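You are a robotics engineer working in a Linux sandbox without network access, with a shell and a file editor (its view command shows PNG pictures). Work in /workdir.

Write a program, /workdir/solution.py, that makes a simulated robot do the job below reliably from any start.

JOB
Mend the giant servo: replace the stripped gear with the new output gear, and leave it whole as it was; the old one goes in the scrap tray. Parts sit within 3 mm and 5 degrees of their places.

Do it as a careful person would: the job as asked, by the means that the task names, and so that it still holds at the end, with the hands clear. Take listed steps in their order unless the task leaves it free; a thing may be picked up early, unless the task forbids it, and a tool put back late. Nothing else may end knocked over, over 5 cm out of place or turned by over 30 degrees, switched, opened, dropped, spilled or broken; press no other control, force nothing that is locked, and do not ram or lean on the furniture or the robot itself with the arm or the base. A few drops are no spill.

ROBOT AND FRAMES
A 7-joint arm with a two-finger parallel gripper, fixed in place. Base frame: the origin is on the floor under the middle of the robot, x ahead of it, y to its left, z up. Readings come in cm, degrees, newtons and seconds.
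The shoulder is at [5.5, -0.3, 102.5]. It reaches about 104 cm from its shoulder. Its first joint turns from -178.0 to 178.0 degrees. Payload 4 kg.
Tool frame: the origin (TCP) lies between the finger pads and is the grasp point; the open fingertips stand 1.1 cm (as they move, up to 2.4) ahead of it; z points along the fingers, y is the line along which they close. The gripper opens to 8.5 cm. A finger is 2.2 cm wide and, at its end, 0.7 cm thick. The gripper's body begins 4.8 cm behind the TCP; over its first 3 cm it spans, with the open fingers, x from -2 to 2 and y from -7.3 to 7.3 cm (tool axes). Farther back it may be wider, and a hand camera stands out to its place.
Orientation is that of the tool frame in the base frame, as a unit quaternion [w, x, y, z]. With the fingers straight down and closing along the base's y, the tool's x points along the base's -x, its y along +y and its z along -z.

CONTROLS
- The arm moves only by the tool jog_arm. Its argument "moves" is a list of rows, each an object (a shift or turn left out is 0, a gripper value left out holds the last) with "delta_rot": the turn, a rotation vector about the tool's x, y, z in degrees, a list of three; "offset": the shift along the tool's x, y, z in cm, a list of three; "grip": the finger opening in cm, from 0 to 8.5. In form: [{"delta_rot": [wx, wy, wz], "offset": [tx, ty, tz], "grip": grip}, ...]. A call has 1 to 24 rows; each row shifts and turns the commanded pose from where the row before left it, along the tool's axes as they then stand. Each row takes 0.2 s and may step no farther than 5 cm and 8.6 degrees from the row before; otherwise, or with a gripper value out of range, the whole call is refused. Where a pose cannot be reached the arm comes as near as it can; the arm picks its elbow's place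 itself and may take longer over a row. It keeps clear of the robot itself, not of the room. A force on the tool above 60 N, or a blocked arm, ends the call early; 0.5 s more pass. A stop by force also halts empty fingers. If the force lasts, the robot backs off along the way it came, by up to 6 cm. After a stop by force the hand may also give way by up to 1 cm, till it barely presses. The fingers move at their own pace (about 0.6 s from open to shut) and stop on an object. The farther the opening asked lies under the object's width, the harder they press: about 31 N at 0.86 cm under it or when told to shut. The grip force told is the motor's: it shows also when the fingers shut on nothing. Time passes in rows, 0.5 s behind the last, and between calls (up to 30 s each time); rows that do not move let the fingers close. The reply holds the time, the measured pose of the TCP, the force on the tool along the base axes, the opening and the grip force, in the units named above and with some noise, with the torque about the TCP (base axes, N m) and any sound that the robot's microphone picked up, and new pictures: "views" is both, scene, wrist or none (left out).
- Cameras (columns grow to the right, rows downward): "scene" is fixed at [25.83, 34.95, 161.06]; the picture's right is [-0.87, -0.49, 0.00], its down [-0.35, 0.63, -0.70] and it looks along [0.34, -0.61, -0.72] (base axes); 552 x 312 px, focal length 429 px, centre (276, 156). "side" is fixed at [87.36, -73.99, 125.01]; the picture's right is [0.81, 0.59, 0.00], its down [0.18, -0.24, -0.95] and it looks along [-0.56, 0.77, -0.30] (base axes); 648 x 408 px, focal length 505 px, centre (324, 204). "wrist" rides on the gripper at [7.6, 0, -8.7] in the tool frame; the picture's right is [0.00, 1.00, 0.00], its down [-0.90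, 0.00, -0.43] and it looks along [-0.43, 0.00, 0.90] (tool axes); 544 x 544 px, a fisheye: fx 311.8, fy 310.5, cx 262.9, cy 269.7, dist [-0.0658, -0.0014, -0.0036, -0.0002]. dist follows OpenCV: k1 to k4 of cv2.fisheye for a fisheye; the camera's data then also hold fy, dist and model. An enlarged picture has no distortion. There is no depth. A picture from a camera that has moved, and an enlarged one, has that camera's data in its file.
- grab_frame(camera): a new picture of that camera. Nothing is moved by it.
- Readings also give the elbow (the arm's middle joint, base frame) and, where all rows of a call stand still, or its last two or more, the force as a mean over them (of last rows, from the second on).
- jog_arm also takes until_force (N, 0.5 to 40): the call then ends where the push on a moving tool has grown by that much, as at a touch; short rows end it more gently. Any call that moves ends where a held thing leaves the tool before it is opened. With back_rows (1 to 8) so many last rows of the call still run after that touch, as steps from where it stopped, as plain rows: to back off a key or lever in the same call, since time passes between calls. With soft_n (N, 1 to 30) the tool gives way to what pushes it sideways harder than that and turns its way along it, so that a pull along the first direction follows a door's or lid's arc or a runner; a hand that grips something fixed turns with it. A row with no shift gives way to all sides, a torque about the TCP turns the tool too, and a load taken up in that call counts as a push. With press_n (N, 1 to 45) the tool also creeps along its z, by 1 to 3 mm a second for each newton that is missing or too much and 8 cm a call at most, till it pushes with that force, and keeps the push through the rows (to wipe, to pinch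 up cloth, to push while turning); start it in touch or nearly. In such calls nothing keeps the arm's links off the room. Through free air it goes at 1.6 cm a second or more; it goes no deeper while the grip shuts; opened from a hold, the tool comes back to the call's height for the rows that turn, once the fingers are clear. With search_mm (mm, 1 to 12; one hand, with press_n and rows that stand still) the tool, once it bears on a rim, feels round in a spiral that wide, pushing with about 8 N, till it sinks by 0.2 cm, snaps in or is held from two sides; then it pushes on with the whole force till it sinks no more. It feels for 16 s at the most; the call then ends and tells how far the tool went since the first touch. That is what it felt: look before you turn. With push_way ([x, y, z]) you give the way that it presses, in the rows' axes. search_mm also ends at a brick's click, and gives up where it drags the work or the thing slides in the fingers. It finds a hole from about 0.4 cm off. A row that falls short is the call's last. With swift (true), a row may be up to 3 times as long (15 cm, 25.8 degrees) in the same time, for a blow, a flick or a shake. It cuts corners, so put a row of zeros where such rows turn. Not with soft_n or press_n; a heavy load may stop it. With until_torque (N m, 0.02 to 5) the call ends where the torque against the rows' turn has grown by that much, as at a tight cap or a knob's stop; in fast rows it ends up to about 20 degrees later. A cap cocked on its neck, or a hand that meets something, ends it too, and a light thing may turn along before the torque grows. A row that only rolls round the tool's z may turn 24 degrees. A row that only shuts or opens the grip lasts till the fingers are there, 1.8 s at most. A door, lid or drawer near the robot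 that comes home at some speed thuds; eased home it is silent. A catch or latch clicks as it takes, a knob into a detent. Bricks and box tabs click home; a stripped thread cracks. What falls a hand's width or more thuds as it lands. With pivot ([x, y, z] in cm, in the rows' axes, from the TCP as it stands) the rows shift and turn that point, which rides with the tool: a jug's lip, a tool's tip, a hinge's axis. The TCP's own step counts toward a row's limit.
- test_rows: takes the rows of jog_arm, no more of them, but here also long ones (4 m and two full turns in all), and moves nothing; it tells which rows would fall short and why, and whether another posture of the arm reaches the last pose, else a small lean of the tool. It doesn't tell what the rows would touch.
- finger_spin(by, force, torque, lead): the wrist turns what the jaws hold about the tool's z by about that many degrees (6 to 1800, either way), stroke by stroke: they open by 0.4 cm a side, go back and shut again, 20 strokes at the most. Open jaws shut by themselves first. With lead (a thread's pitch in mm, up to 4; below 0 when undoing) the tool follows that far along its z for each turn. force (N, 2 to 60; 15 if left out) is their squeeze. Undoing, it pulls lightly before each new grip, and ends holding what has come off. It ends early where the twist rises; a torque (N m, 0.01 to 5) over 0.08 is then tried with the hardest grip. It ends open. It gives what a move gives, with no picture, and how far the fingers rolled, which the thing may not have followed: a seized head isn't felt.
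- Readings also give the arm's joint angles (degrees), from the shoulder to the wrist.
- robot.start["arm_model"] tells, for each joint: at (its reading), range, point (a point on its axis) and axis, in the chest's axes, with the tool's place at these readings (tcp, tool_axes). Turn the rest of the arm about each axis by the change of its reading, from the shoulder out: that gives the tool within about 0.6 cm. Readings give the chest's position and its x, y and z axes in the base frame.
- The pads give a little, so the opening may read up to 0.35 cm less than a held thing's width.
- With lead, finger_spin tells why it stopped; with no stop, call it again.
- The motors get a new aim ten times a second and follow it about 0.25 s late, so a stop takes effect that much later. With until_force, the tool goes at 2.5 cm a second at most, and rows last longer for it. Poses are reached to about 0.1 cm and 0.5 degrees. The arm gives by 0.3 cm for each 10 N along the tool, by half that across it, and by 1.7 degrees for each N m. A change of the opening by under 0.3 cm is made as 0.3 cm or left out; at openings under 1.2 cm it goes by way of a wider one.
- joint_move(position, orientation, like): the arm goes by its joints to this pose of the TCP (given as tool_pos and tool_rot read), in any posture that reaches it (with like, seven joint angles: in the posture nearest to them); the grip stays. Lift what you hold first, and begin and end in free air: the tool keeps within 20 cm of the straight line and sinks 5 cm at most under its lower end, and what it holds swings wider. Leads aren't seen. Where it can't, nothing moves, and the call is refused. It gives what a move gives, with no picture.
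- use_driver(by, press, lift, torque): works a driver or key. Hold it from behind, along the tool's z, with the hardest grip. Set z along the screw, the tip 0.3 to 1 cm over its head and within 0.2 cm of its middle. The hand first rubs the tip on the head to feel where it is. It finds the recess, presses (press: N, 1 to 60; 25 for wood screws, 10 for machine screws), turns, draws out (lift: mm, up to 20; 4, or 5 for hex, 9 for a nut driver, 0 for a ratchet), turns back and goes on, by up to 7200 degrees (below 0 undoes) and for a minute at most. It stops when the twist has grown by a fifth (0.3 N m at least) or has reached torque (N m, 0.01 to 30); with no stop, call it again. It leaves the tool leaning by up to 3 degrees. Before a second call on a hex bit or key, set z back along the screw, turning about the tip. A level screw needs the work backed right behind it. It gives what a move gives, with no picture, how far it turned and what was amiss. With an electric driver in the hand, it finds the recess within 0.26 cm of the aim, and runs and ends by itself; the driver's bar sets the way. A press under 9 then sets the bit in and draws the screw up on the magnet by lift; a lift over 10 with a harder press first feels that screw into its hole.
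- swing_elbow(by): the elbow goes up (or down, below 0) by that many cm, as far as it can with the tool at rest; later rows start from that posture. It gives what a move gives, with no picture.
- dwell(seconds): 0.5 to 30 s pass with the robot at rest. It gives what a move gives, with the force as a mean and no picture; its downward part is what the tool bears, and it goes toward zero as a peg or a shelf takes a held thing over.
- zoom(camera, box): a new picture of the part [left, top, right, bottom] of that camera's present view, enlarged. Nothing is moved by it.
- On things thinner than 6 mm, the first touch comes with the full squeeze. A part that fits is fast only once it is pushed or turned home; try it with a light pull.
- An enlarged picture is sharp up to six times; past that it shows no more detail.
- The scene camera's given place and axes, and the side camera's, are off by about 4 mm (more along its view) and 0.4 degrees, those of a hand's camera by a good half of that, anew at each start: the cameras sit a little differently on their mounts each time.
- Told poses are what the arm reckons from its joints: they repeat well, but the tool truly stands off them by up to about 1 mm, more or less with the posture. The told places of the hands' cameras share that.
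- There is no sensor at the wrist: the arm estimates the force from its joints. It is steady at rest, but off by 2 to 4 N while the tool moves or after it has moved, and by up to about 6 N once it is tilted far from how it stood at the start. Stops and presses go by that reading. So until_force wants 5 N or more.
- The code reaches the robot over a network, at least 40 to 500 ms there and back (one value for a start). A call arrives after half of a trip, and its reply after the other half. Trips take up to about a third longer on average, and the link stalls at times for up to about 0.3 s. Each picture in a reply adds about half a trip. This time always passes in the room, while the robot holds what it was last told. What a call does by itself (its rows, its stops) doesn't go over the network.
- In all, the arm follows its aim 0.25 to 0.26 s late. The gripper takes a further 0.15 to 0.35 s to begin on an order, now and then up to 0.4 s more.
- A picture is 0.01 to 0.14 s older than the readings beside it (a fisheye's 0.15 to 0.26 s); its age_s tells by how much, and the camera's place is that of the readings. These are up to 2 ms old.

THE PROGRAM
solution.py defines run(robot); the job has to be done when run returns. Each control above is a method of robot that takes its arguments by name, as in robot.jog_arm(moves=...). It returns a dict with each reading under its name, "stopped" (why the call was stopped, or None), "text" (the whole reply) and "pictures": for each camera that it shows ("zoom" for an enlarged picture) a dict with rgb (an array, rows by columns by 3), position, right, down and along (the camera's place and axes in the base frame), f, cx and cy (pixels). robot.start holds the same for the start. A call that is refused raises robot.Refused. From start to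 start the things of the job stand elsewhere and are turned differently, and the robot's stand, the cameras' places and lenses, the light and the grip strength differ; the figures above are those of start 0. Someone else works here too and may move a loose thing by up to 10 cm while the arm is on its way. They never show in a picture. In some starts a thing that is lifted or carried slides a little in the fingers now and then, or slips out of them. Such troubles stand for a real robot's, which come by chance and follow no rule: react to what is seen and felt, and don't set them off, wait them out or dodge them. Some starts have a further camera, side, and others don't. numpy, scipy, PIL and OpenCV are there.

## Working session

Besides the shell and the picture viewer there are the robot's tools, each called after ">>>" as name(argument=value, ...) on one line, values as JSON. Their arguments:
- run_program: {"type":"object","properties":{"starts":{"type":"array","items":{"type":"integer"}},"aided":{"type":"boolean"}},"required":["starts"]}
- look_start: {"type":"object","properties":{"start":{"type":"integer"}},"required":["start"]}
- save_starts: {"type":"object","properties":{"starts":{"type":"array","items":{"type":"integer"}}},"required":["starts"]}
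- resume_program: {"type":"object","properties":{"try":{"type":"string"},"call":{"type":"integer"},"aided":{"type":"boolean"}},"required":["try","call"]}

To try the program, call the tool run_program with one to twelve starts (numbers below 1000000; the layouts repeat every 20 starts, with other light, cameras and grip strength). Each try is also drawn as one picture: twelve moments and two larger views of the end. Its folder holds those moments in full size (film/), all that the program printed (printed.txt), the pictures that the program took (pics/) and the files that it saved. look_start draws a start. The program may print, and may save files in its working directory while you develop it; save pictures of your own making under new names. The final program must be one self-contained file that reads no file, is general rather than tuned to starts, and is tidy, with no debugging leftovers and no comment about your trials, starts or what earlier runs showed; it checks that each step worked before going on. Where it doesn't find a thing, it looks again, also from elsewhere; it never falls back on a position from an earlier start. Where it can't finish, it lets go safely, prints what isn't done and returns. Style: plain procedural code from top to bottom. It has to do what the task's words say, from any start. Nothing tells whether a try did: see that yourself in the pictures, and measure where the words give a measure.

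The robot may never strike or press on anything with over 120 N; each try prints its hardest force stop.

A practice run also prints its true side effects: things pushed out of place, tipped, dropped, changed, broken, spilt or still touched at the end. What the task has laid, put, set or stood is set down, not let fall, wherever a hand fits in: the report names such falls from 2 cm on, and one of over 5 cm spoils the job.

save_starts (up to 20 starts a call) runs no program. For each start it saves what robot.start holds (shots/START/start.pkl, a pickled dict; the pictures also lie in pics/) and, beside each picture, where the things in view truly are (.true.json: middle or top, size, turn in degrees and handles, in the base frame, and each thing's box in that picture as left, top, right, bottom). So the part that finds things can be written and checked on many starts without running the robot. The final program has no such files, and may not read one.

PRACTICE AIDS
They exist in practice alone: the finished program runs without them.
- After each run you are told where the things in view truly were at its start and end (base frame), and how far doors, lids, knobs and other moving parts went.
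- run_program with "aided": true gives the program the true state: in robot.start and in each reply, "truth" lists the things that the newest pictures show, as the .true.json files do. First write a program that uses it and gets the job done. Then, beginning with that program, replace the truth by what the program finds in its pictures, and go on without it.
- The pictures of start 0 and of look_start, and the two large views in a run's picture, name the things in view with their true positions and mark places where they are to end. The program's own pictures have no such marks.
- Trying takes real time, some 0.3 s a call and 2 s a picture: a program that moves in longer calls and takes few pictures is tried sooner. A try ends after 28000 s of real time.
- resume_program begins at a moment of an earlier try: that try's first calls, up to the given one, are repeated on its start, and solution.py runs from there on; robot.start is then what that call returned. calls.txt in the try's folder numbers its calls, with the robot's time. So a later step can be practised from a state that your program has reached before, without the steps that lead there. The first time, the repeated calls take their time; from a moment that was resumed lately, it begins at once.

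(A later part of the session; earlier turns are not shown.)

```bash
cd /workdir; python3 -c "
import pickle,json,glob
for i in range(20):
    s=pickle.load(open(f'shots/{i}/start.pkl','rb'))
    print(i,s['tool_pos'],s['tool_rot'],{c:(p['position'],p['rgb'].shape,p['f']) for c,p in s['pictures'].items()})
    t=json.load(open(f'shots/{i}/pics/000_scene.true.json'))
    print('   ',json.dumps(t)[:1500])
"
```

```text
0 [24.11, -28.9, 111.47] [0.0, 0.001, 1.0, 0.0] {'scene': (array([ 25.83,  34.95, 161.06]), (312, 552, 3), 428.6), 'wrist': (array([ 16.53, -28.82, 120.29]), (544, 544, 3), 311.8), 'side': (array([ 87.36, -73.99, 125.01]), (408, 648, 3), 505.4)}
    {"time_s": 0.0, "things": [{"name": "output gear", "centre": [55.1, -5.6, 86.7], "size": [2.4, 2.4, 1.4], "yaw": 136.0, "tilt": 0, "foot_top_z": [86.0, 87.4], "box": [241, 231, 254, 244]}, {"name": "gear cover", "centre": [64.0, -2.5, 92.5], "size": [6.8, 3.4, 3.0], "yaw": -90.0, "tilt": 0, "foot_top_z": [91.0, 94.1], "box": [180, 193, 217, 233]}, {"name": "output arm", "centre": [64.0, -4.1, 94.7], "size": [1.6, 5.6, 1.3], "yaw": -90.0, "tilt": 0, "foot_top_z": [94.1, 95.4], "box": [189, 191, 215, 206]}, {"name": "scrap tray", "top": [66.5, -16.0, 86.4], "size": [7.2, 7.2], "yaw": -90.0}, {"name": "vice screw bar", "centre": [42.5, -33.0, 90.6], "handles": [[42.3, -33.0, 90.6]], "moves": "turns", "axis": [-1.0, 0.0, 0.0], "pivot": [44.1, -33.0, 90.6], "now": 0.0, "shut_open": [0.0, -200.0], "box": [343, 138, 373, 185]}, {"name": "vice jaw", "centre": [50.0, -33.0, 93.0], "moves": "slides", "axis": [-1.0, 0.0, 0.0], "now": 0.0, "shut_open": [0.0, 8.0], "box": [278, 106, 357, 172]}]}
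1 [37.63, -0.9, 115.43] [0.001, 0.0, 1.0, 0.0] {'scene': (array([ 66.46, -64.87, 144.78]), (312, 552, 3), 389.7), 'wrist': (array([ 30.09,  -0.91, 124.21]), (544, 544, 3), 311.8), 'side': (array([ 14.82,  54.29, 126.51]), (408, 648, 3), 560.5)}
    {"time_s": 0.0, "things": [{"name": "output gear", "centre": [61.1, 1.5, 86.7], "size": [2.4, 2.4, 1.4], "yaw": 24.0, "tilt": 0, "foot_top_z": [86.0, 87.4], "box": [344, 203, 357, 213]}, {"name": "gear cover", "centre": [54.0, -2.5, 92.5], "size": [6.8, 3.4, 3.0], "yaw": -90.0, "tilt": 0, "foot_top_z": [91.0, 94.1], "box": [304, 174, 329, 208]}, {"name": "output arm", "centre": [54.0, -4.1, 94.7], "size": [1.6, 5.6, 1.3], "yaw": -90.0, "tilt": 0, "foot_top_z": [94.1, 95.4], "box": [302, 181, 329, 192]}, {"name": "scrap tray", "top": [56.5, -16.0, 86.4], "size": [7.2, 7.2], "yaw": -90.0}, {"name": "spare part peg", "centre": [56.5, 10.0, 87.2], "size": [4.8, 4.8, 2.5], "yaw": -90.0, "tilt": 0, "foot_top_z": [86.0, 88.5], "box": [328, 172, 350, 190]}, {"name": "scrap tray", "centre": [56.5, -16.0, 87.0], "size": [8.0, 8.0, 2.0], "yaw": -90.0, "tilt": 0, "foot_top_z": [86.0, 88.0], "box": [284, 237, 335, 284]}, {"name": "vice jaw", "centre": [40.0, -33.0, 93.0], "moves": "slides", "axis": [-1.0, 0.0, 0.0], "now": 0.0, "shut_open": [0.0, 8.0], "box": [133, 228, 259, 312]}, {"name": "vice screw bar", "centre": [32.5, -33.0, 90.6], "handles": [[32.3, -33.0, 90.6]], "moves": "turns", "axis": [-1.0, 0.0, 0.0], "pivot": [34.1, -33.0, 90.6], "now": 0.0, "shut_open": [0.0, -200.0], "box": [118, 273, 145, 312]}, {"name": "bench scale tare button", "centre": [68.9, -7.0, 87.9], "handles": [[68.9, -7.0, 88.1]], "moves": "slides", "axis": [0.0, 0.0, -1.0], "now": -0.0, "shut_open": [0.0, 0.
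2 [34.97, 13.88, 113.98] [0.0, 0.0, 1.0, 0.0] {'scene': (array([ 13.85,  60.77, 147.25]), (312, 552, 3), 428.6), 'wrist': (array([ 27.41,  13.96, 122.77]), (544, 544, 3), 311.8), 'side': (array([ 53.24, -70.91, 118.64]), (408, 648, 3), 507.1)}
    {"time_s": 0.0, "things": [{"name": "output gear", "centre": [52.0, 20.5, 86.7], "size": [2.4, 2.4, 1.4], "yaw": -44.0, "tilt": 0, "foot_top_z": [86.0, 87.4], "box": [186, 268, 201, 282]}, {"name": "gear cover", "centre": [54.0, 2.5, 92.5], "size": [6.8, 3.4, 3.0], "yaw": -90.0, "tilt": 0, "foot_top_z": [91.0, 94.1], "box": [218, 177, 251, 207]}, {"name": "output arm", "centre": [54.0, 0.9, 94.7], "size": [1.6, 5.6, 1.3], "yaw": -90.0, "tilt": 0, "foot_top_z": [94.1, 95.4], "box": [226, 169, 251, 182]}, {"name": "scrap tray", "top": [56.5, -11.0, 86.4], "size": [7.2, 7.2], "yaw": -90.0}, {"name": "spare part peg", "centre": [56.5, 15.0, 87.2], "size": [4.8, 4.8, 2.5], "yaw": -90.0, "tilt": 0, "foot_top_z": [86.0, 88.5], "box": [174, 233, 209, 259]}, {"name": "scrap tray", "centre": [56.5, -11.0, 87.0], "size": [8.0, 8.0, 2.0], "yaw": -90.0, "tilt": 0, "foot_top_z": [86.0, 88.0], "box": [238, 158, 277, 190]}]}
3 [37.37, 4.24, 117.2] [0.0, 0.0, 1.0, 0.0] {'scene': (array([ 42.15, -70.41, 155.27]), (312, 552, 3), 428.6), 'wrist': (array([ 29.78,   4.29, 126.  ]), (544, 544, 3), 311.8), 'side': (array([110.37,   9.75, 133.11]), (408, 648, 3), 560.5)}
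    {"time_s": 0.0, "things": [{"name": "output gear", "centre": [49.6, -1.2, 86.7], "size": [2.4, 2.4, 1.4], "yaw": -110.0, "tilt": 0, "foot_top_z": [86.0, 87.4], "box": [295, 165, 307, 175]}, {"name": "gear cover", "centre": [54.0, -12.5, 92.5], "size": [6.8, 3.4, 3.0], "yaw": -90.0, "tilt": 0, "foot_top_z": [91.0, 94.1], "box": [317, 170, 340, 206]}, {"name": "output arm", "centre": [54.0, -14.1, 94.7], "size": [1.6, 5.6, 1.3], "yaw": -90.0, "tilt": 0, "foot_top_z": [94.1, 95.4], "box": [315, 181, 345, 191]}, {"name": "scrap tray", "top": [56.5, -26.0, 86.4], "size": [7.2, 7.2], "yaw": -90.0}, {"name": "spare part peg", "centre": [56.5, 0.0, 87.2], "size": [4.8, 4.8, 2.5], "yaw": -90.0, "tilt": 0, "foot_top_z": [86.0, 88.5], "box": [319, 157, 342, 174]}]}
4 [42.74, -17.11, 111.42] [-0.001, 0.0, 1.0, -0.001] {'scene': (array([ 83.99,  40.28, 155.74]), (312, 552, 3), 428.6), 'wrist': (array([ 35.11, -17.04, 120.24]), (544, 544, 3), 311.8), 'side': (array([ 21.06,  60.79, 129.26]), (408, 648, 3), 560.5)}
    {"time_s": 0.0, "things": [{"name": "output gear", "centre": [55.1, 7.4, 87.0], "size": [2.4, 2.4, 1.4], "yaw": 123.0, "tilt": 16, "foot_top_z": [85.9, 88.1], "box": [281, 253, 296, 267]}, {"name": "gear cover", "centre": [64.0, 2.5, 92.5], "size": [6.8, 3.4, 3.0], "yaw": -90.0, "tilt": 0, "foot_top_z": [91.0, 94.1], "box": [212, 227, 252, 273]}, {"name": "output arm", "centre": [64.0, 0.9, 94.7], "size": [1.6, 5.6, 1.3], "yaw": -90.0, "tilt": 0, "foot_top_z": [94.1, 95.4], "box": [210, 224, 240, 245]}, {"name": "scrap tray", "top": [66.5, -11.0, 86.4], "size": [7.2, 7.2], "yaw": -90.0}, {"name": "vice jaw", "centre": [50.0, -28.0, 93.0], "moves": "slides", "axis": [-1.0, 0.0, 0.0], "now": 0.0, "shut_open": [0.0, 8.0], "box": [155, 87, 238, 166]}, {"name": "vice screw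 bar", "centre": [42.5, -28.0, 90.6], "handles": [[42.3, -28.0, 90.6]], "moves": "turns", "axis": [-1.0, 0.0, 0.0], "pivot": [44.1, -28.0, 90.6], "now": 0.0, "shut_open": [0.0, -200.0], "box": [228, 110, 257, 139]}, {"name": "scrap tray", "centre": [66.5, -11.0, 87.0], "size": [8.0, 8.0, 2.0], "yaw": -90.0, "tilt": 0, "foot_top_z": [86.0, 88.0], "box": [157, 202, 212, 252]}, {"name": "flux brush", "centre": [78.8, -11.5, 86.4], "size": [13.4, 1.0, 0.8], "yaw": 90.0, "tilt": 0, "foot_top_z": [86.0, 86.8], "box": [108, 235, 141, 283]}]}
5 [37.59, 0.92, 114.71] [0.0, 0.0, 1.0, 0.0] {'scene': (array([ 90.32, -26.83, 153.92]), (312, 552, 3), 373.6), 'wrist': (array([ 30.05,   0.98, 123.51]), (544, 544, 3), 311.8), 'side': (array([ -3.05,  65.8 , 121.28]), (408, 648, 3), 560.5)}
    {"time_s": 0.0, "things": [{"name": "output gear", "centre": [56.8, 23.0, 86.7], "size": [2.4, 2.4, 1.4], "yaw": -145.0, "tilt": 0, "foot_top_z": [86.0, 87.4], "box": [366, 195, 377, 206]}, {"name": "gear cover", "centre": [49.0, 2.5, 92.5], "size": [6.8, 3.4, 3.0], "yaw": -90.0, "tilt": 0, "foot_top_z": [91.0, 94.1], "box": [262, 184, 298, 217]}, {"name": "output arm", "centre": [49.0, 0.9, 94.7], "size": [1.6, 5.6, 1.3], "yaw": -90.0, "tilt": 0, "foot_top_z": [94.1, 95.4], "box": [264, 186, 283, 206]}, {"name": "scrap tray", "top": [51.5, -11.0, 86.4], "size": [7.2, 7.2], "yaw": -90.0}, {"name": "scrap tray", "centre": [51.5, -11.0, 87.0], "size": [8.0, 8.0, 2.0], "yaw": -90.0, "tilt": 0, "foot_top_z": [86.0, 88.0], "box": [206, 230, 258, 281]}, {"name": "spare part peg", "centre": [51.5, 15.0, 87.2], "size": [4.8, 4.8, 2.5], "yaw": -90.0, "tilt": 0, "foot_top_z": [86.0, 88.5], "box": [316, 188, 345, 212]}, {"name": "vice jaw", "centre": [35.0, -28.0, 93.0], "moves": "slides", "axis": [-1.0, 0.0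, 0.0], "now": 0.0, "shut_open": [0.0, 8.0], "box": [64, 180, 151, 282]}, {"name": "bench scale tare button", "centre": [63.9, -2.0, 87.9], "handles": [[63.9, -2.0, 88.1]], "moves": "slides", "axis": [0.0, 0.0, -1.0], "now": -0.0, "shut_open": [0.0, 0.2], "box": [300, 272, 310, 281]}, {"name": "vice screw bar", "centre": [27.5, -28.0, 90.6], "handles": [[27.3, -28.0, 90.6]], "moves": "turns", "axis": [-1.0, 0.0, 0.0], "pivot": [29.1, -28.0, 90.6], "now": 0.0, "shut_open": [0.0, -200.
6 [45.8, 4.87, 111.49] [0.001, 0.0, 1.0, 0.0] {'scene': (array([ 43.42, -69.99, 146.99]), (312, 552, 3), 428.4), 'wrist': (array([ 38.28,   4.85, 120.31]), (544, 544, 3), 311.8), 'side': (array([125.37,  -9.79, 130.36]), (408, 648, 3), 529.8)}
    {"time_s": 0.0, "things": [{"name": "output gear", "centre": [64.9, 7.2, 86.7], "size": [2.4, 2.4, 1.4], "yaw": -83.0, "tilt": 0, "foot_top_z": [86.0, 87.4], "box": [306, 169, 317, 179]}, {"name": "gear cover", "centre": [64.0, -7.5, 92.5], "size": [6.8, 3.4, 3.0], "yaw": -90.0, "tilt": 0, "foot_top_z": [91.0, 94.1], "box": [313, 177, 339, 212]}, {"name": "output arm", "centre": [64.0, -9.1, 94.7], "size": [1.6, 5.6, 1.3], "yaw": -90.0, "tilt": 0, "foot_top_z": [94.1, 95.4], "box": [314, 184, 343, 196]}, {"name": "scrap tray", "top": [66.5, -21.0, 86.4], "size": [7.2, 7.2], "yaw": -90.0}, {"name": "spare part peg", "centre": [61.1, 9.3, 87.2], "size": [4.8, 4.8, 2.5], "yaw": -93.0, "tilt": 0, "foot_top_z": [86.0, 88.5], "box": [283, 162, 305, 178]}, {"name": "scrap tray", "centre": [66.5, -21.0, 87.0], "size": [8.0, 8.0, 2.0], "yaw": -90.0, "tilt": 0, "foot_top_z": [86.0, 88.0], "box": [329, 242, 386, 287]}, {"name": "servo horn", "centre": [81.9, 13.8, 90.1], "moves": "turns", "axis": [0.0, 0.0, -1.0], "pivot": [81.5, 14.0, 90.0], "now": 20.0, "shut_open":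 [-62.0, 62.0]}, {"name": "test servo lead", "centre": [81.4, 6.8, 86.1], "corners": [[87.6, 7.5, 86.1], [81.5, 13.0, 86.5], [77.9, 5.6, 86.1], [80.5, 2.8, 86.1]], "top_z": 86.5, "box": [366, 153, 403, 178]}, {"name": "black test servo", "centre": [81.5, 15.0, 87.9], "size": [5.4, 2.0, 3.8], "yaw": -90.0, "tilt": 0, "foot_top_z": [86.0, 89.8], "box": [362, 134, 377, 155]}, {"name": "bench scale tare button", "centre": [78.9
7 [16.24, -33.94, 119.13] [0.0, 0.0, 1.0, 0.0] {'scene': (array([ 64.73, -78.91, 157.88]), (312, 552, 3), 423.5), 'wrist': (array([  8.64, -34.01, 127.92]), (544, 544, 3), 311.8), 'side': (array([106.7 , -41.41, 125.92]), (408, 648, 3), 531.3)}
    {"time_s": 0.0, "things": [{"name": "output gear", "centre": [47.9, -48.4, 86.9], "size": [2.4, 2.4, 1.4], "yaw": 147.0, "tilt": 122, "foot_top_z": [85.2, 88.6], "box": [286, 268, 299, 283]}, {"name": "gear cover", "centre": [52.0, -43.5, 92.5], "size": [6.8, 3.4, 3.0], "yaw": 135.0, "tilt": 0, "foot_top_z": [91.0, 94.1], "box": [312, 228, 344, 274]}, {"name": "output arm", "centre": [50.8, -42.4, 94.7], "size": [1.6, 5.6, 1.3], "yaw": 135.0, "tilt": 0, "foot_top_z": [94.1, 95.4], "box": [309, 228, 342, 242]}, {"name": "scrap tray", "top": [40.7, -35.7, 86.4], "size": [7.2, 7.2], "yaw": 135.0}, {"name": "soldering iron", "centre": [18.6, -43.6, 90.3], "size": [1.5, 20.8, 1.5], "yaw": 135.0, "tilt": 1, "foot_top_z": [89.5, 91.2], "box": [130, 170, 231, 190]}, {"name": "solder reel", "centre": [14.6, -35.1, 87.2], "size": [5.2, 5.2, 2.4], "yaw": 155.0, "tilt": 0, "foot_top_z": [86.0, 88.4], "box": [182, 145, 207, 169]}, {"name": "fume fan switch", "centre": [0.2, -55.3, 99.9], "handles": [[0.2, -55.3, 100.1]], "moves": "turns", "axis": [0.71, -0.71, 0.0], "pivot": [0.1, -55.3, 99.8], "now": -12.0, "shut_open":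 [-12.0, 12.0], "box": [51, 148, 62, 153]}, {"name": "brass wool", "centre": [8.7, -41.9, 87.8], "moves": "slides", "axis": [0.0, 0.0, -1.0], "now": -0.0, "shut_open": [0.0, 1.2], "box": [142, 156, 165, 172]}, {"name": "soldering iron cord", "centre": [8.5, -38.5, 86.7], "corners": [[-7.3, -56.8, 88.0], [26.7, -35.4, 90.1], [18.6, -29.4, 86.2], [-7.3, -56.8, 88.0]], "top_z
8 [42.3, 7.03, 116.23] [0.001, 0.0, 1.0, 0.0] {'scene': (array([ 94.15,  15.13, 164.37]), (312, 552, 3), 359.8), 'wrist': (array([ 34.63,   7.  , 125.03]), (544, 544, 3), 311.8), 'side': (array([ 98.4 , -57.44, 127.49]), (408, 648, 3), 481.5)}
    {"time_s": 0.0, "things": [{"name": "output gear", "centre": [69.4, 11.0, 86.7], "size": [2.4, 2.4, 1.4], "yaw": 48.0, "tilt": 0, "foot_top_z": [86.0, 87.4], "box": [298, 271, 311, 284]}, {"name": "gear cover", "centre": [59.0, -2.5, 92.5], "size": [6.8, 3.4, 3.0], "yaw": -90.0, "tilt": 0, "foot_top_z": [91.0, 94.1], "box": [250, 188, 284, 217]}, {"name": "output arm", "centre": [59.0, -4.1, 94.7], "size": [1.6, 5.6, 1.3], "yaw": -90.0, "tilt": 0, "foot_top_z": [94.1, 95.4], "box": [252, 183, 267, 206]}, {"name": "scrap tray", "top": [61.5, -16.0, 86.4], "size": [7.2, 7.2], "yaw": -90.0}, {"name": "spare part peg", "centre": [61.5, 10.0, 87.2], "size": [4.8, 4.8, 2.5], "yaw": -90.0, "tilt": 0, "foot_top_z": [86.0, 88.5], "box": [299, 230, 326, 257]}, {"name": "scrap tray", "centre": [61.5, -16.0, 87.0], "size": [8.0, 8.0, 2.0], "yaw": -90.0, "tilt": 0, "foot_top_z": [86.0, 88.0], "box": [190, 183, 234, 223]}, {"name": "bench scale tare button", "centre": [73.9, -7.0, 87.9], "handles": [[73.9, -7.0, 88.1]], "moves": "slides", "axis": [0.0, 0.0, -1.0], "now": -0.0, "shut_open": [0.0, 0.2], "box": [216, 257, 225, 265]}, {"name": "servo horn", "centre": [76.9, 18.9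, 90.1], "moves": "turns", "axis": [0.0, 0.0, -1.0], "pivot": [76.5, 19.0, 90.0], "now": 20.0, "shut_open": [-62.0, 62.0]}]}
9 [37.09, 6.27, 120.15] [0.0, 0.001, 1.0, 0.0] {'scene': (array([  7.95, -42.36, 162.26]), (312, 552, 3), 428.6), 'wrist': (array([ 29.51,   6.21, 128.91]), (544, 544, 3), 311.8), 'side': (array([ 88.55, -76.96, 124.26]), (408, 648, 3), 475.1)}
    {"time_s": 0.0, "things": [{"name": "output gear", "centre": [56.7, -11.2, 87.3], "size": [2.4, 2.4, 1.4], "yaw": 4.0, "tilt": 0, "foot_top_z": [86.6, 88.0], "box": [296, 222, 308, 233]}, {"name": "gear cover", "centre": [64.0, -12.5, 92.5], "size": [6.8, 3.4, 3.0], "yaw": -90.0, "tilt": 0, "foot_top_z": [91.0, 94.1], "box": [309, 177, 345, 209]}, {"name": "output arm", "centre": [64.0, -14.1, 94.7], "size": [1.6, 5.6, 1.3], "yaw": -90.0, "tilt": 0, "foot_top_z": [94.1, 95.4], "box": [325, 179, 343, 197]}, {"name": "scrap tray", "top": [66.5, -26.0, 86.4], "size": [7.2, 7.2], "yaw": -90.0}]}
10 [40.05, -22.61, 115.69] [0.0, 0.0, 1.0, 0.0] {'scene': (array([ 34.16,  45.63, 149.18]), (312, 552, 3), 428.6), 'wrist': (array([ 32.53, -22.61, 124.5 ]), (544, 544, 3), 311.8), 'side': (array([ 99.2 ,  32.27, 133.43]), (408, 648, 3), 560.5)}
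    {"time_s": 0.0, "things": [{"name": "output gear", "centre": [52.0, -6.8, 86.7], "size": [2.4, 2.4, 1.4], "yaw": 2.0, "tilt": 0, "foot_top_z": [86.0, 87.4], "box": [220, 261, 234, 274]}, {"name": "gear cover", "centre": [59.0, -17.5, 92.5], "size": [6.8, 3.4, 3.0], "yaw": -90.0, "tilt": 0, "foot_top_z": [91.0, 94.1], "box": [190, 189, 217, 219]}, {"name": "output arm", "centre": [59.0, -19.1, 94.7], "size": [1.6, 5.6, 1.3], "yaw": -90.0, "tilt": 0, "foot_top_z": [94.1, 95.4], "box": [191, 183, 219, 193]}, {"name": "scrap tray", "top": [61.5, -31.0, 86.4], "size": [7.2, 7.2], "yaw": -90.0}, {"name": "vice jaw", "centre": [45.0, -48.0, 93.0], "moves": "slides", "axis": [-1.0, 0.0, 0.0], "now": 0.0, "shut_open": [0.0, 8.0], "box": [244, 102, 315, 151]}, {"name": "vice screw bar", "centre": [37.5, -48.0, 90.6], "handles": [[37.3, -48.0, 90.6]], "moves": "turns", "axis": [-1.0, 0.0, 0.0], "pivot": [39.1, -48.0, 90.6], "now": 0.0, "shut_open": [0.0, -200.0], "box": [314, 122, 326, 158]}, {"name": "scrap tray", "centre": [61.5, -31.0, 87.0], "size": [8.0, 8.0, 2.0], "yaw": -90.0, "tilt": 0, "foot_top_z": [86.0, 88.0], "box": [191, 167, 233, 197]}, {"name": "spare part peg", "centre": [61.5, -5.0, 87.2], "size": [4.8, 4.8, 2.5], "yaw": -90.0, "tilt": 0, "foot_top_z": [86.0, 88.5], "box": [158, 256, 191, 282]}, {"name": "bench scale tare button", "centre": [73.9, -22.0, 87.9], "handles": [[73.9, -22.0, 88.1]], "moves": "slides", "axis": [0.0, 0.0, -1.0], "now": -0.0, "shut_open": [0.0
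11 [43.06, 16.1, 111.43] [0.0, 0.001, 1.0, 0.0] {'scene': (array([ 76.4 , -55.04, 144.93]), (312, 552, 3), 376.2), 'wrist': (array([ 35.47,  16.17, 120.22]), (544, 544, 3), 311.8), 'side': (array([ 18.15,  73.33, 119.68]), (408, 648, 3), 560.5)}
    {"time_s": 0.0, "things": [{"name": "output gear", "centre": [66.7, 23.6, 86.7], "size": [2.4, 2.4, 1.4], "yaw": -130.0, "tilt": 0, "foot_top_z": [86.0, 87.4], "box": [366, 160, 376, 169]}, {"name": "gear cover", "centre": [59.0, 2.5, 92.5], "size": [6.8, 3.4, 3.0], "yaw": -90.0, "tilt": 0, "foot_top_z": [91.0, 94.1], "box": [302, 171, 329, 206]}, {"name": "output arm", "centre": [59.0, 0.9, 94.7], "size": [1.6, 5.6, 1.3], "yaw": -90.0, "tilt": 0, "foot_top_z": [94.1, 95.4], "box": [300, 177, 328, 189]}, {"name": "scrap tray", "top": [61.5, -11.0, 86.4], "size": [7.2, 7.2], "yaw": -90.0}, {"name": "spare part peg", "centre": [61.5, 15.0, 87.2], "size": [4.8, 4.8, 2.5], "yaw": -90.0, "tilt": 0, "foot_top_z": [86.0, 88.5], "box": [329, 169, 354, 188]}, {"name": "servo horn", "centre": [76.9, 23.8, 90.1], "moves": "turns", "axis": [0.0, 0.0, -1.0], "pivot": [76.5, 24.0, 90.0], "now": 20.0, "shut_open": [-62.0, 62.0]}, {"name": "scrap tray", "centre": [61.5, -11.0, 87.0], "size": [8.0, 8.0, 2.0], "yaw": -90.0, "tilt": 0, "foot_top_z": [86.0, 88.0], "box": [275, 233, 328, 282]}, {"name": "test servo lead", "centre": [76.4, 16.8, 86.1], "corners": [[82.6, 17.5, 86.1], [76.5, 23.0, 86.5], [72.9, 15.6, 86.1], [75.5, 12.8, 86.1]], "top_z": 86.5, "box": [389, 176, 434, 202]}, {"name": "black test servo", "centre": [76.5, 25.0, 87.9], "size": [5.4, 2.0, 3.8], "yaw": -90.0, "tilt": 0, "foot_top_z": [86.0, 89.8], "box": [406, 157, 420, 178]}, {"name": "bench scale tare button", "centre": 
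12 [35.26, -29.42, 111.46] [0.0, 0.001, 1.0, 0.0] {'scene': (array([ 72.24,  25.23, 159.85]), (312, 552, 3), 428.6), 'wrist': (array([ 27.68, -29.44, 120.24]), (544, 544, 3), 311.8), 'side': (array([ 37.38,  59.15, 117.95]), (408, 648, 3), 560.5)}
    {"time_s": 0.0, "things": [{"name": "output gear", "centre": [46.5, -7.8, 87.3], "size": [2.4, 2.4, 1.4], "yaw": -77.0, "tilt": 0, "foot_top_z": [86.6, 88.0], "box": [252, 223, 266, 236]}, {"name": "gear cover", "centre": [54.0, -2.5, 92.5], "size": [6.8, 3.4, 3.0], "yaw": -90.0, "tilt": 0, "foot_top_z": [91.0, 94.1], "box": [224, 236, 266, 283]}, {"name": "output arm", "centre": [54.0, -4.1, 94.7], "size": [1.6, 5.6, 1.3], "yaw": -90.0, "tilt": 0, "foot_top_z": [94.1, 95.4], "box": [223, 234, 252, 259]}, {"name": "scrap tray", "top": [56.5, -16.0, 86.4], "size": [7.2, 7.2], "yaw": -90.0}, {"name": "vice jaw", "centre": [40.0, -33.0, 93.0], "moves": "slides", "axis": [-1.0, 0.0, 0.0], "now": 0.0, "shut_open": [0.0, 8.0], "box": [152, 81, 236, 169]}, {"name": "vice screw bar", "centre": [32.5, -33.0, 90.6], "handles": [[32.3, -33.0, 90.6]], "moves": "turns", "axis": [-1.0, 0.0, 0.0], "pivot": [34.1, -33.0, 90.6], "now": 0.0, "shut_open": [0.0, -200.0], "box": [213, 94, 257, 133]}, {"name": "scrap tray", "centre": [56.5, -16.0, 87.0], "size": [8.0, 8.0, 2.0], "yaw": -90.0, "tilt": 0, "foot_top_z": [86.0, 88.0], "box": [163, 206, 220, 260]}, {"name": "flux brush", "centre": [68.8, -16.5, 86.4], "size": [13.4, 1.0, 0.8], "yaw": 90.0, "tilt": 0, "foot_top_z": [86.0, 86.8], "box": [114, 247, 154, 298]}]}
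13 [37.01, 6.77, 117.64] [0.0, 0.001, 1.0, 0.0] {'scene': (array([ 60.18, -63.43, 166.22]), (312, 552, 3), 364.3), 'wrist': (array([ 29.44,   6.83, 126.42]), (544, 544, 3), 311.8), 'side': (array([121.29,  17.74, 125.78]), (408, 648, 3), 560.5)}
    {"time_s": 0.0, "things": [{"name": "output gear", "centre": [58.4, -16.0, 87.3], "size": [2.4, 2.4, 1.4], "yaw": 40.0, "tilt": 0, "foot_top_z": [86.6, 88.0], "box": [296, 196, 307, 206]}, {"name": "gear cover", "centre": [64.0, -17.5, 92.5], "size": [6.8, 3.4, 3.0], "yaw": -90.0, "tilt": 0, "foot_top_z": [91.0, 94.1], "box": [316, 181, 334, 214]}, {"name": "output arm", "centre": [64.0, -19.1, 94.7], "size": [1.6, 5.6, 1.3], "yaw": -90.0, "tilt": 0, "foot_top_z": [94.1, 95.4], "box": [313, 193, 338, 203]}, {"name": "scrap tray", "top": [66.5, -31.0, 86.4], "size": [7.2, 7.2], "yaw": -90.0}, {"name": "spare part peg", "centre": [66.5, -5.0, 87.2], "size": [4.8, 4.8, 2.5], "yaw": -90.0, "tilt": 0, "foot_top_z": [86.0, 88.5], "box": [327, 162, 346, 181]}]}
14 [42.11, 18.48, 111.48] [0.0, 0.0, 1.0, 0.0] {'scene': (array([105.84,  14.94, 160.  ]), (312, 552, 3), 428.6), 'wrist': (array([ 34.48,  18.47, 120.25]), (544, 544, 3), 311.8), 'side': (array([110.81, -41.29, 136.96]), (408, 648, 3), 486.9)}
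    {"time_s": 0.0, "things": [{"name": "output gear", "centre": [67.9, -3.4, 87.3], "size": [2.4, 2.4, 1.4], "yaw": 67.0, "tilt": 0, "foot_top_z": [86.6, 88.0], "box": [234, 264, 248, 278]}, {"name": "gear cover", "centre": [64.0, -2.5, 92.5], "size": [6.8, 3.4, 3.0], "yaw": -90.0, "tilt": 0, "foot_top_z": [91.0, 94.1], "box": [230, 222, 271, 255]}, {"name": "output arm", "centre": [64.0, -4.1, 94.7], "size": [1.6, 5.6, 1.3], "yaw": -90.0, "tilt": 0, "foot_top_z": [94.1, 95.4], "box": [234, 215, 250, 241]}, {"name": "scrap tray", "top": [66.5, -16.0, 86.4], "size": [7.2, 7.2], "yaw": -90.0}, {"name": "spare part peg", "centre": [66.5, 10.0, 87.2], "size": [4.8, 4.8, 2.5], "yaw": -90.0, "tilt": 0, "foot_top_z": [86.0, 88.5], "box": [295, 269, 326, 300]}]}
15 [36.28, -28.26, 111.52] [0.001, -0.001, 1.0, -0.001] {'scene': (array([ 66.73, -74.01, 150.92]), (312, 552, 3), 402.4), 'wrist': (array([ 28.73, -28.21, 120.3 ]), (544, 544, 3), 311.8), 'side': (array([111.83,  18.41, 133.23]), (408, 648, 3), 560.5)}
    {"time_s": 0.0, "things": [{"name": "output gear", "centre": [58.8, -9.4, 87.3], "size": [2.4, 2.4, 1.4], "yaw": 111.0, "tilt": 0, "foot_top_z": [86.6, 88.0], "box": [320, 187, 332, 198]}, {"name": "gear cover", "centre": [64.0, -12.5, 92.5], "size": [6.8, 3.4, 3.0], "yaw": -90.0, "tilt": 0, "foot_top_z": [91.0, 94.1], "box": [338, 172, 362, 207]}, {"name": "output arm", "centre": [64.0, -14.1, 94.7], "size": [1.6, 5.6, 1.3], "yaw": -90.0, "tilt": 0, "foot_top_z": [94.1, 95.4], "box": [336, 180, 365, 192]}, {"name": "scrap tray", "top": [66.5, -26.0, 86.4], "size": [7.2, 7.2], "yaw": -90.0}, {"name": "vice screw bar", "centre": [42.5, -43.0, 90.6], "handles": [[42.3, -43.0, 90.6]], "moves": "turns", "axis": [-1.0, 0.0, 0.0], "pivot": [44.1, -43.0, 90.6], "now": 0.0,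 "shut_open": [0.0, -200.0], "box": [175, 252, 212, 312]}, {"name": "vice jaw", "centre": [49.9, -43.0, 93.0], "moves": "slides", "axis": [-1.0, 0.0, 0.0], "now": 0.0, "shut_open": [0.0, 8.0], "box": [188, 238, 307, 312]}, {"name": "scrap tray", "centre": [66.5, -26.0, 87.0], "size": [8.0, 8.0, 2.0], "yaw": -90.0, "tilt": 0, "foot_top_z": [86.0, 88.0], "box": [323, 237, 372, 285]}]}
16 [33.49, 17.15, 113.44] [0.001, -0.001, 1.0, 0.0] {'scene': (array([ 85.43,  53.99, 148.8 ]), (312, 552, 3), 396.4), 'wrist': (array([ 25.86,  17.11, 122.22]), (544, 544, 3), 311.8), 'side': (array([ 29.09,  67.56, 123.53]), (408, 648, 3), 560.5)}
    {"time_s": 0.0, "things": [{"name": "output gear", "centre": [76.3, 9.4, 86.7], "size": [2.4, 2.4, 1.4], "yaw": -86.0, "tilt": 0, "foot_top_z": [86.0, 87.4], "box": [179, 276, 194, 290]}, {"name": "gear cover", "centre": [69.0, -7.5, 92.5], "size": [6.8, 3.4, 3.0], "yaw": -90.0, "tilt": 0, "foot_top_z": [91.0, 94.1], "box": [168, 176, 197, 208]}, {"name": "output arm", "centre": [69.0, -9.1, 94.7], "size": [1.6, 5.6, 1.3], "yaw": -90.0, "tilt": 0, "foot_top_z": [94.1, 95.4], "box": [164, 169, 191, 183]}, {"name": "scrap tray", "top": [67.9, -18.7, 86.4], "size": [7.2, 7.2], "yaw": 5.0}]}
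17 [30.58, -21.97, 121.18] [0.001, -0.002, 1.0, -0.001] {'scene': (array([ 50.03, -67.42, 151.3 ]), (312, 552, 3), 428.6), 'wrist': (array([ 23.02, -21.91, 129.97]), (544, 544, 3), 311.8), 'side': (array([111.79,  40.98, 131.1 ]), (408, 648, 3), 523.8)}
    {"time_s": 0.0, "things": [{"name": "output gear", "centre": [67.4, 12.2, 86.7], "size": [2.4, 2.4, 1.4], "yaw": -55.0, "tilt": 0, "foot_top_z": [86.0, 87.4], "box": [344, 163, 355, 173]}, {"name": "gear cover", "centre": [69.0, -2.5, 92.5], "size": [6.8, 3.4, 3.0], "yaw": -90.0, "tilt": 0, "foot_top_z": [91.0, 94.1], "box": [358, 174, 381, 207]}, {"name": "output arm", "centre": [69.0, -4.1, 94.7], "size": [1.6, 5.6, 1.3], "yaw": -90.0, "tilt": 0, "foot_top_z": [94.1, 95.4], "box": [358, 183, 387, 192]}, {"name": "scrap tray", "top": [71.5, -16.0, 86.4], "size": [7.2, 7.2], "yaw": -90.0}, {"name": "vice screw bar", "centre": [47.5, -33.0, 90.6], "handles": [[47.3, -33.0, 90.6]], "moves": "turns", "axis": [-1.0, 0.0, 0.0], "pivot": [49.1, -33.0, 90.6], "now": 0.0, "shut_open": [0.0, -200.0], "box": [256, 286, 264, 312]}, {"name": "vice jaw", "centre": [55.0, -33.0, 93.0], "moves": "slides", "axis": [-1.0, 0.0, 0.0], "now": 0.0, "shut_open": [0.0, 8.0], "box": [271, 263, 310, 312]}]}
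18 [38.56, 25.0, 111.41] [0.0, 0.001, 1.0, 0.0] {'scene': (array([ 16.28, -51.12, 159.  ]), (312, 552, 3), 428.6), 'wrist': (array([ 31.03,  25.05, 120.23]), (544, 544, 3), 311.8), 'side': (array([ 87.9 , -71.5 , 119.42]), (408, 648, 3), 463.9)}
    {"time_s": 0.0, "things": [{"name": "output gear", "centre": [56.8, -14.9, 87.0], "size": [2.4, 2.4, 1.4], "yaw": -133.0, "tilt": 16, "foot_top_z": [85.9, 88.1], "box": [324, 242, 337, 254]}, {"name": "gear cover", "centre": [64.0, -7.5, 92.5], "size": [6.8, 3.4, 3.0], "yaw": -90.0, "tilt": 0, "foot_top_z": [91.0, 94.1], "box": [319, 175, 353, 209]}, {"name": "output arm", "centre": [64.0, -9.1, 94.7], "size": [1.6, 5.6, 1.3], "yaw": -90.0, "tilt": 0, "foot_top_z": [94.1, 95.4], "box": [330, 180, 353, 195]}, {"name": "scrap tray", "top": [66.5, -21.0, 86.4], "size": [7.2, 7.2], "yaw": -90.0}, {"name": "spare part peg", "centre": [66.5, 5.0, 87.2], "size": [4.8, 4.8, 2.5], "yaw": -90.0, "tilt": 0, "foot_top_z": [86.0, 88.5], "box": [292, 164, 320, 185]}]}
19 [30.12, 22.53, 120.97] [0.0, 0.0, 1.0, 0.0] {'scene': (array([ 77.05, -35.92, 165.65]), (312, 552, 3), 320.3), 'wrist': (array([ 22.55,  22.49, 129.75]), (544, 544, 3), 311.8), 'side': (array([ 99.65,  47.99, 133.84]), (408, 648, 3), 552.5)}
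    {"time_s": 0.0, "things": [{"name": "output gear", "centre": [57.0, 14.1, 87.2], "size": [2.4, 2.4, 1.4], "yaw": 134.0, "tilt": 27, "foot_top_z": [85.9, 88.5], "box": [340, 182, 349, 191]}, {"name": "gear cover", "centre": [54.0, -2.5, 92.5], "size": [6.8, 3.4, 3.0], "yaw": -90.0, "tilt": 0, "foot_top_z": [91.0, 94.1], "box": [287, 192, 315, 223]}, {"name": "output arm", "centre": [54.0, -4.1, 94.7], "size": [1.6, 5.6, 1.3], "yaw": -90.0, "tilt": 0, "foot_top_z": [94.1, 95.4], "box": [288, 198, 308, 215]}, {"name": "scrap tray", "top": [56.5, -16.0, 86.4], "size": [7.2, 7.2], "yaw": -90.0}, {"name": "spare part peg", "centre": [52.8, 13.7, 87.2], "size": [4.8, 4.8, 2.5], "yaw": -56.0, "tilt": 0, "foot_top_z": [86.0, 88.5], "box": [324, 171, 341, 188]}]}
```

```bash
cd /workdir; mkdir -p dev; python3 -c "
import pickle,json,numpy as np,cv2
rows=[]
for i in range(20):
    s=pickle.load(open(f'shots/{i}/start.pkl','rb'))
    im=s['pictures']['scene']['rgb'][:,:,::-1].copy()
    cv2.putText(im,str(i),(5,20),0,0.7,(0,255,255),2)
    rows.append(im)
for k in range(2):
    ims=rows[k*10:k*10+10]+[np.zeros_like(rows[0])]*2
    cv2.imwrite(f'dev/scenes{k}.png',np.vstack([np.hstack(ims[j*3:j*3+3]) for j in range(4)]))
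"

```

```text
(no output)
```

View /workdir/dev/scenes0.png

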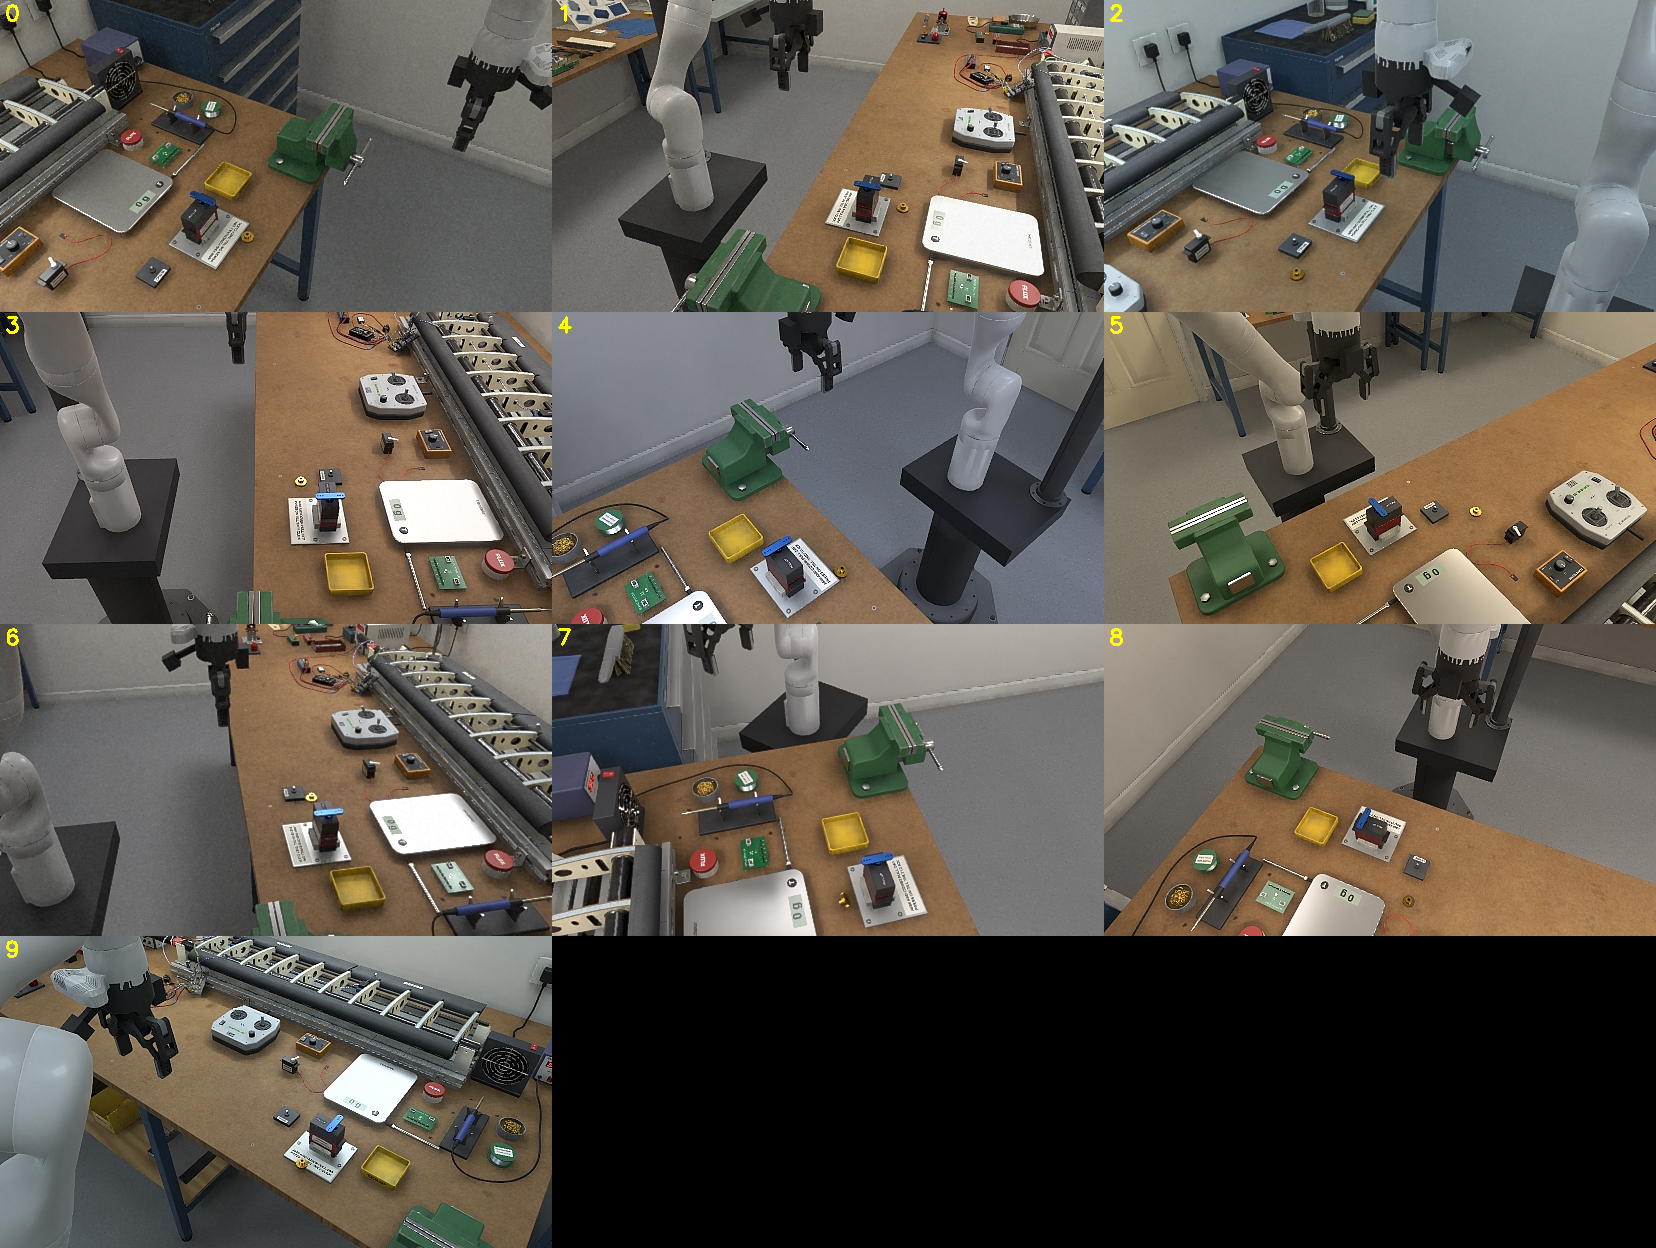

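View /workdir/dev/scenes1.png

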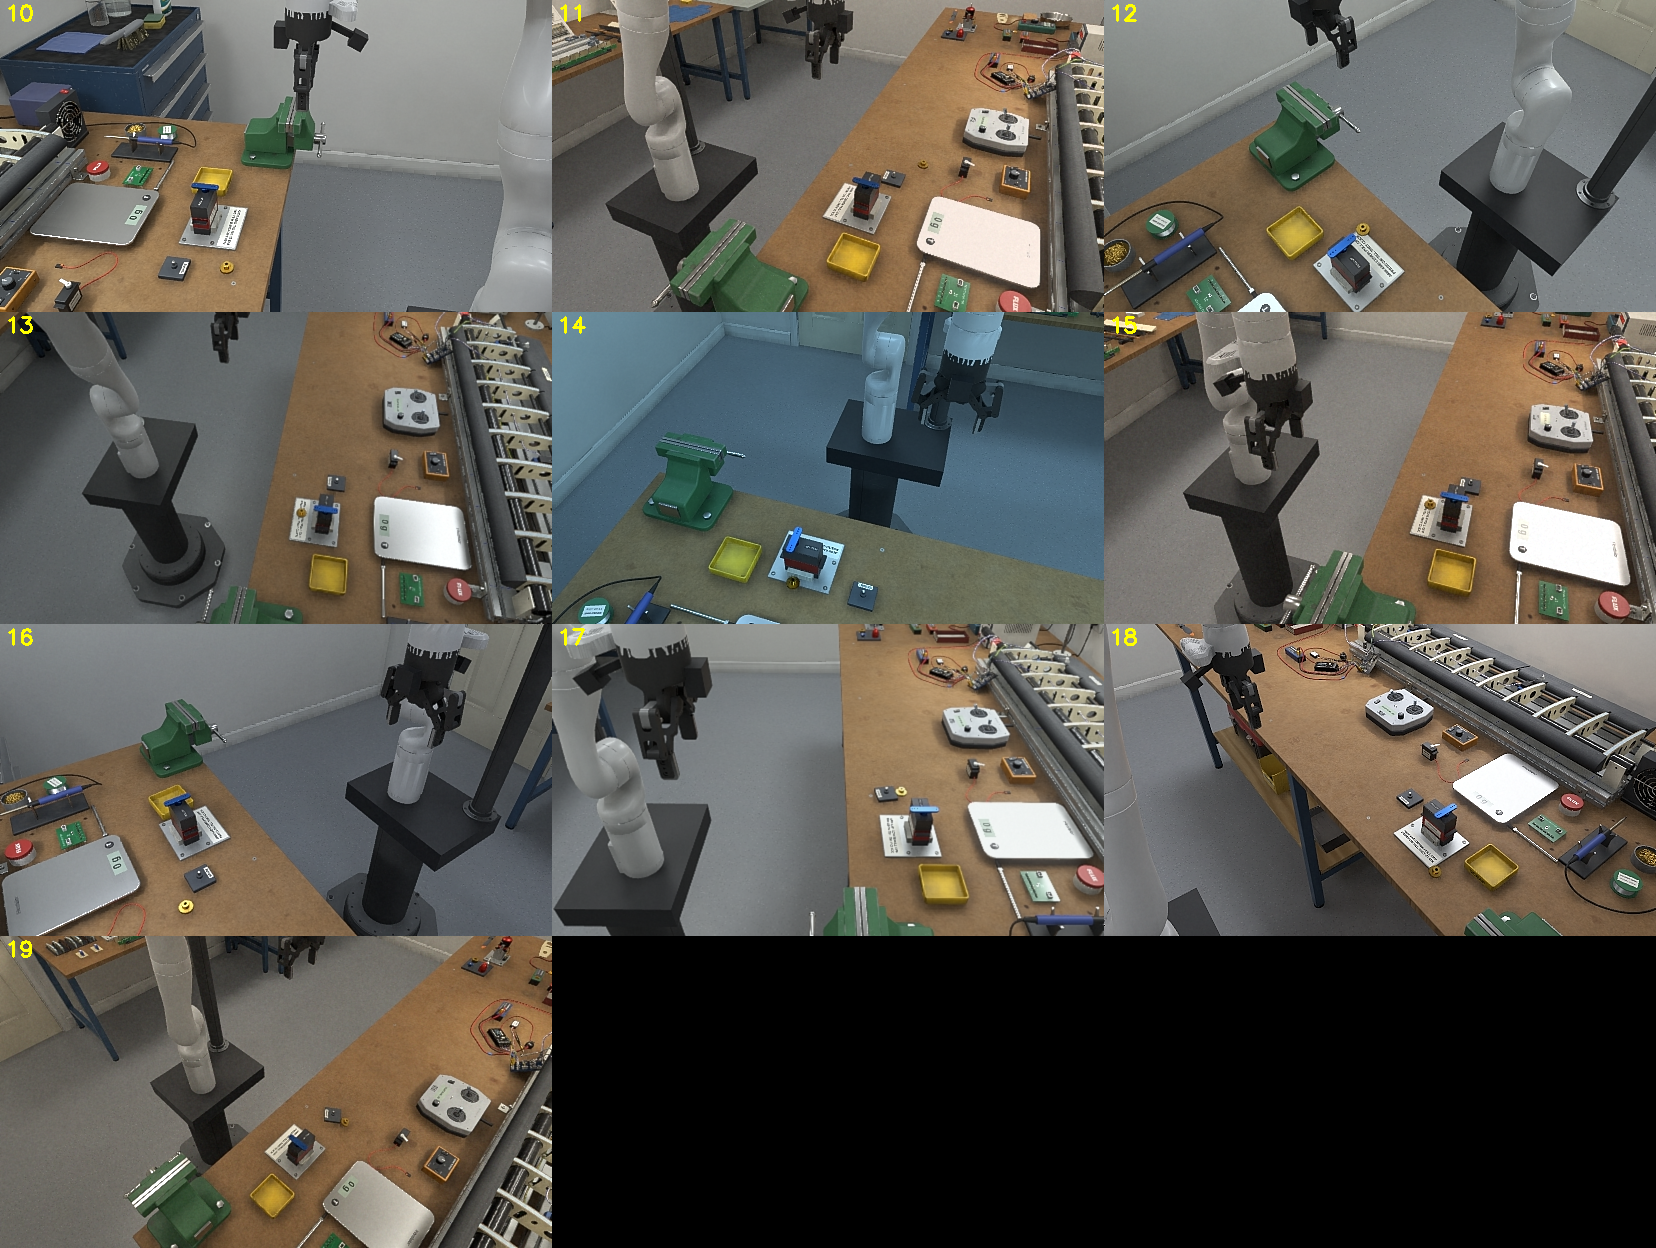

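```bash
cd /workdir; cat > dev/base.py <<'EOF'
import numpy as np, cv2, time
from scipy.spatial.transform import Rotation as Rot

def rot_of(r):
    w, x, y, z = r["tool_rot"]
    return Rot.from_quat([x, y, z, w]).as_matrix()

def down(yaw):
    """fingers straight down; yaw 0 closes along base y, camera on the -x side"""
    return Rot.from_euler("z", yaw, degrees=True).as_matrix() @ np.diag([-1.0, 1.0, -1.0])

S = {}
def goto(robot, p, R, grip=None, step=4.5, turn=8.0, **kw):
    r = S["r"]
    p0, R0 = np.array(r["tool_pos"], float), rot_of(r)
    p = np.array(p, float)
    rv = Rot.from_matrix(R0.T @ R).as_rotvec(degrees=True)
    n = int(max(1, np.ceil(np.linalg.norm(p - p0) / step), np.ceil(np.linalg.norm(rv) / turn)))
    rows = []
    for i in range(n):
        Ri = R0 @ Rot.from_rotvec(rv * i / n, degrees=True).as_matrix()
        row = {"offset": (Ri.T @ (p - p0) / n).tolist(), "delta_rot": (rv / n).tolist()}
        if grip is not None: row["grip"] = grip
        rows.append(row)
    for i in range(0, n, 24):
        r = robot.jog_arm(moves=rows[i:i + 24], **kw)
        S["r"] = r
        if r["stopped"]: break
    print("goto", np.round(p, 2), "->", r["tool_pos"], "rot err", np.round(Rot.from_matrix(R.T @ rot_of(r)).as_rotvec(degrees=True), 2), "F", r["ft_force"], "gap", r["finger_gap"], "t", r["t"], r["stopped"])
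    return r

def project(c, P):
    d = np.atleast_2d(P) - c["position"]
    x, y, z = d @ c["right"], d @ c["down"], d @ c["along"]
    if c.get("model") == "fisheye":
        rr = np.hypot(x, y) + 1e-12
        th = np.arctan2(rr, z)
        k = c["dist"]
        td = th * (1 + k[0] * th**2 + k[1] * th**4 + k[2] * th**6 + k[3] * th**8)
        return np.stack([c["cx"] + c["f"] * td * x / rr, c["cy"] + c["fy"] * td * y / rr], -1)
    return np.stack([c["cx"] + c["f"] * x / z, c["cy"] + c.get("fy", c["f"]) * y / z], -1)

def zoom_at(robot, cam, P, half):
    c = robot.grab_frame(camera=cam)["pictures"][cam]
    u, v = project(c, P)[0]
    z = robot.zoom(camera=cam, box=[int(u - half), int(v - half), int(u + half), int(v + half)])
    p = z["pictures"]["zoom"]
    print("zoom", {k: (v if k != "rgb" else v.shape) for k, v in p.items()})
    return z

def thing(r, name):
    t = r["truth"]
    if isinstance(t, dict): t = t["things"]
    for a in t:
        if a["name"] == name and "centre" in a: return a
EOF
cat dev/base.py > solution.py; cat >> solution.py <<'EOF'

def run(robot):
    S["r"] = robot.start
    print(robot.start["truth"])
    cov = np.array(thing(robot.start, "gear cover")["centre"])
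    gear = np.array(thing(robot.start, "output gear")["centre"])
    r = goto(robot, cov + [0, 0, 15], down(0), views="both")
    print(r["text"]); print(r.keys()); print(r["truth"])
    zoom_at(robot, "wrist", cov, 80)
    r = goto(robot, cov + [0, 0, 6], down(0))
    zoom_at(robot, "wrist", cov, 110)
    zoom_at(robot, "scene", cov, 45)
    zoom_at(robot, "side", cov, 45)
    r = goto(robot, cov + [0, 0, 8], down(90))
    zoom_at(robot, "wrist", cov, 110)
    r = goto(robot, gear + [0, 0, 14], down(0))
    r = goto(robot, gear + [-2, 0, 4], down(0))
    zoom_at(robot, "wrist", gear, 45)
    print(S["r"]["text"])
EOF
```

```text
(no output)
```

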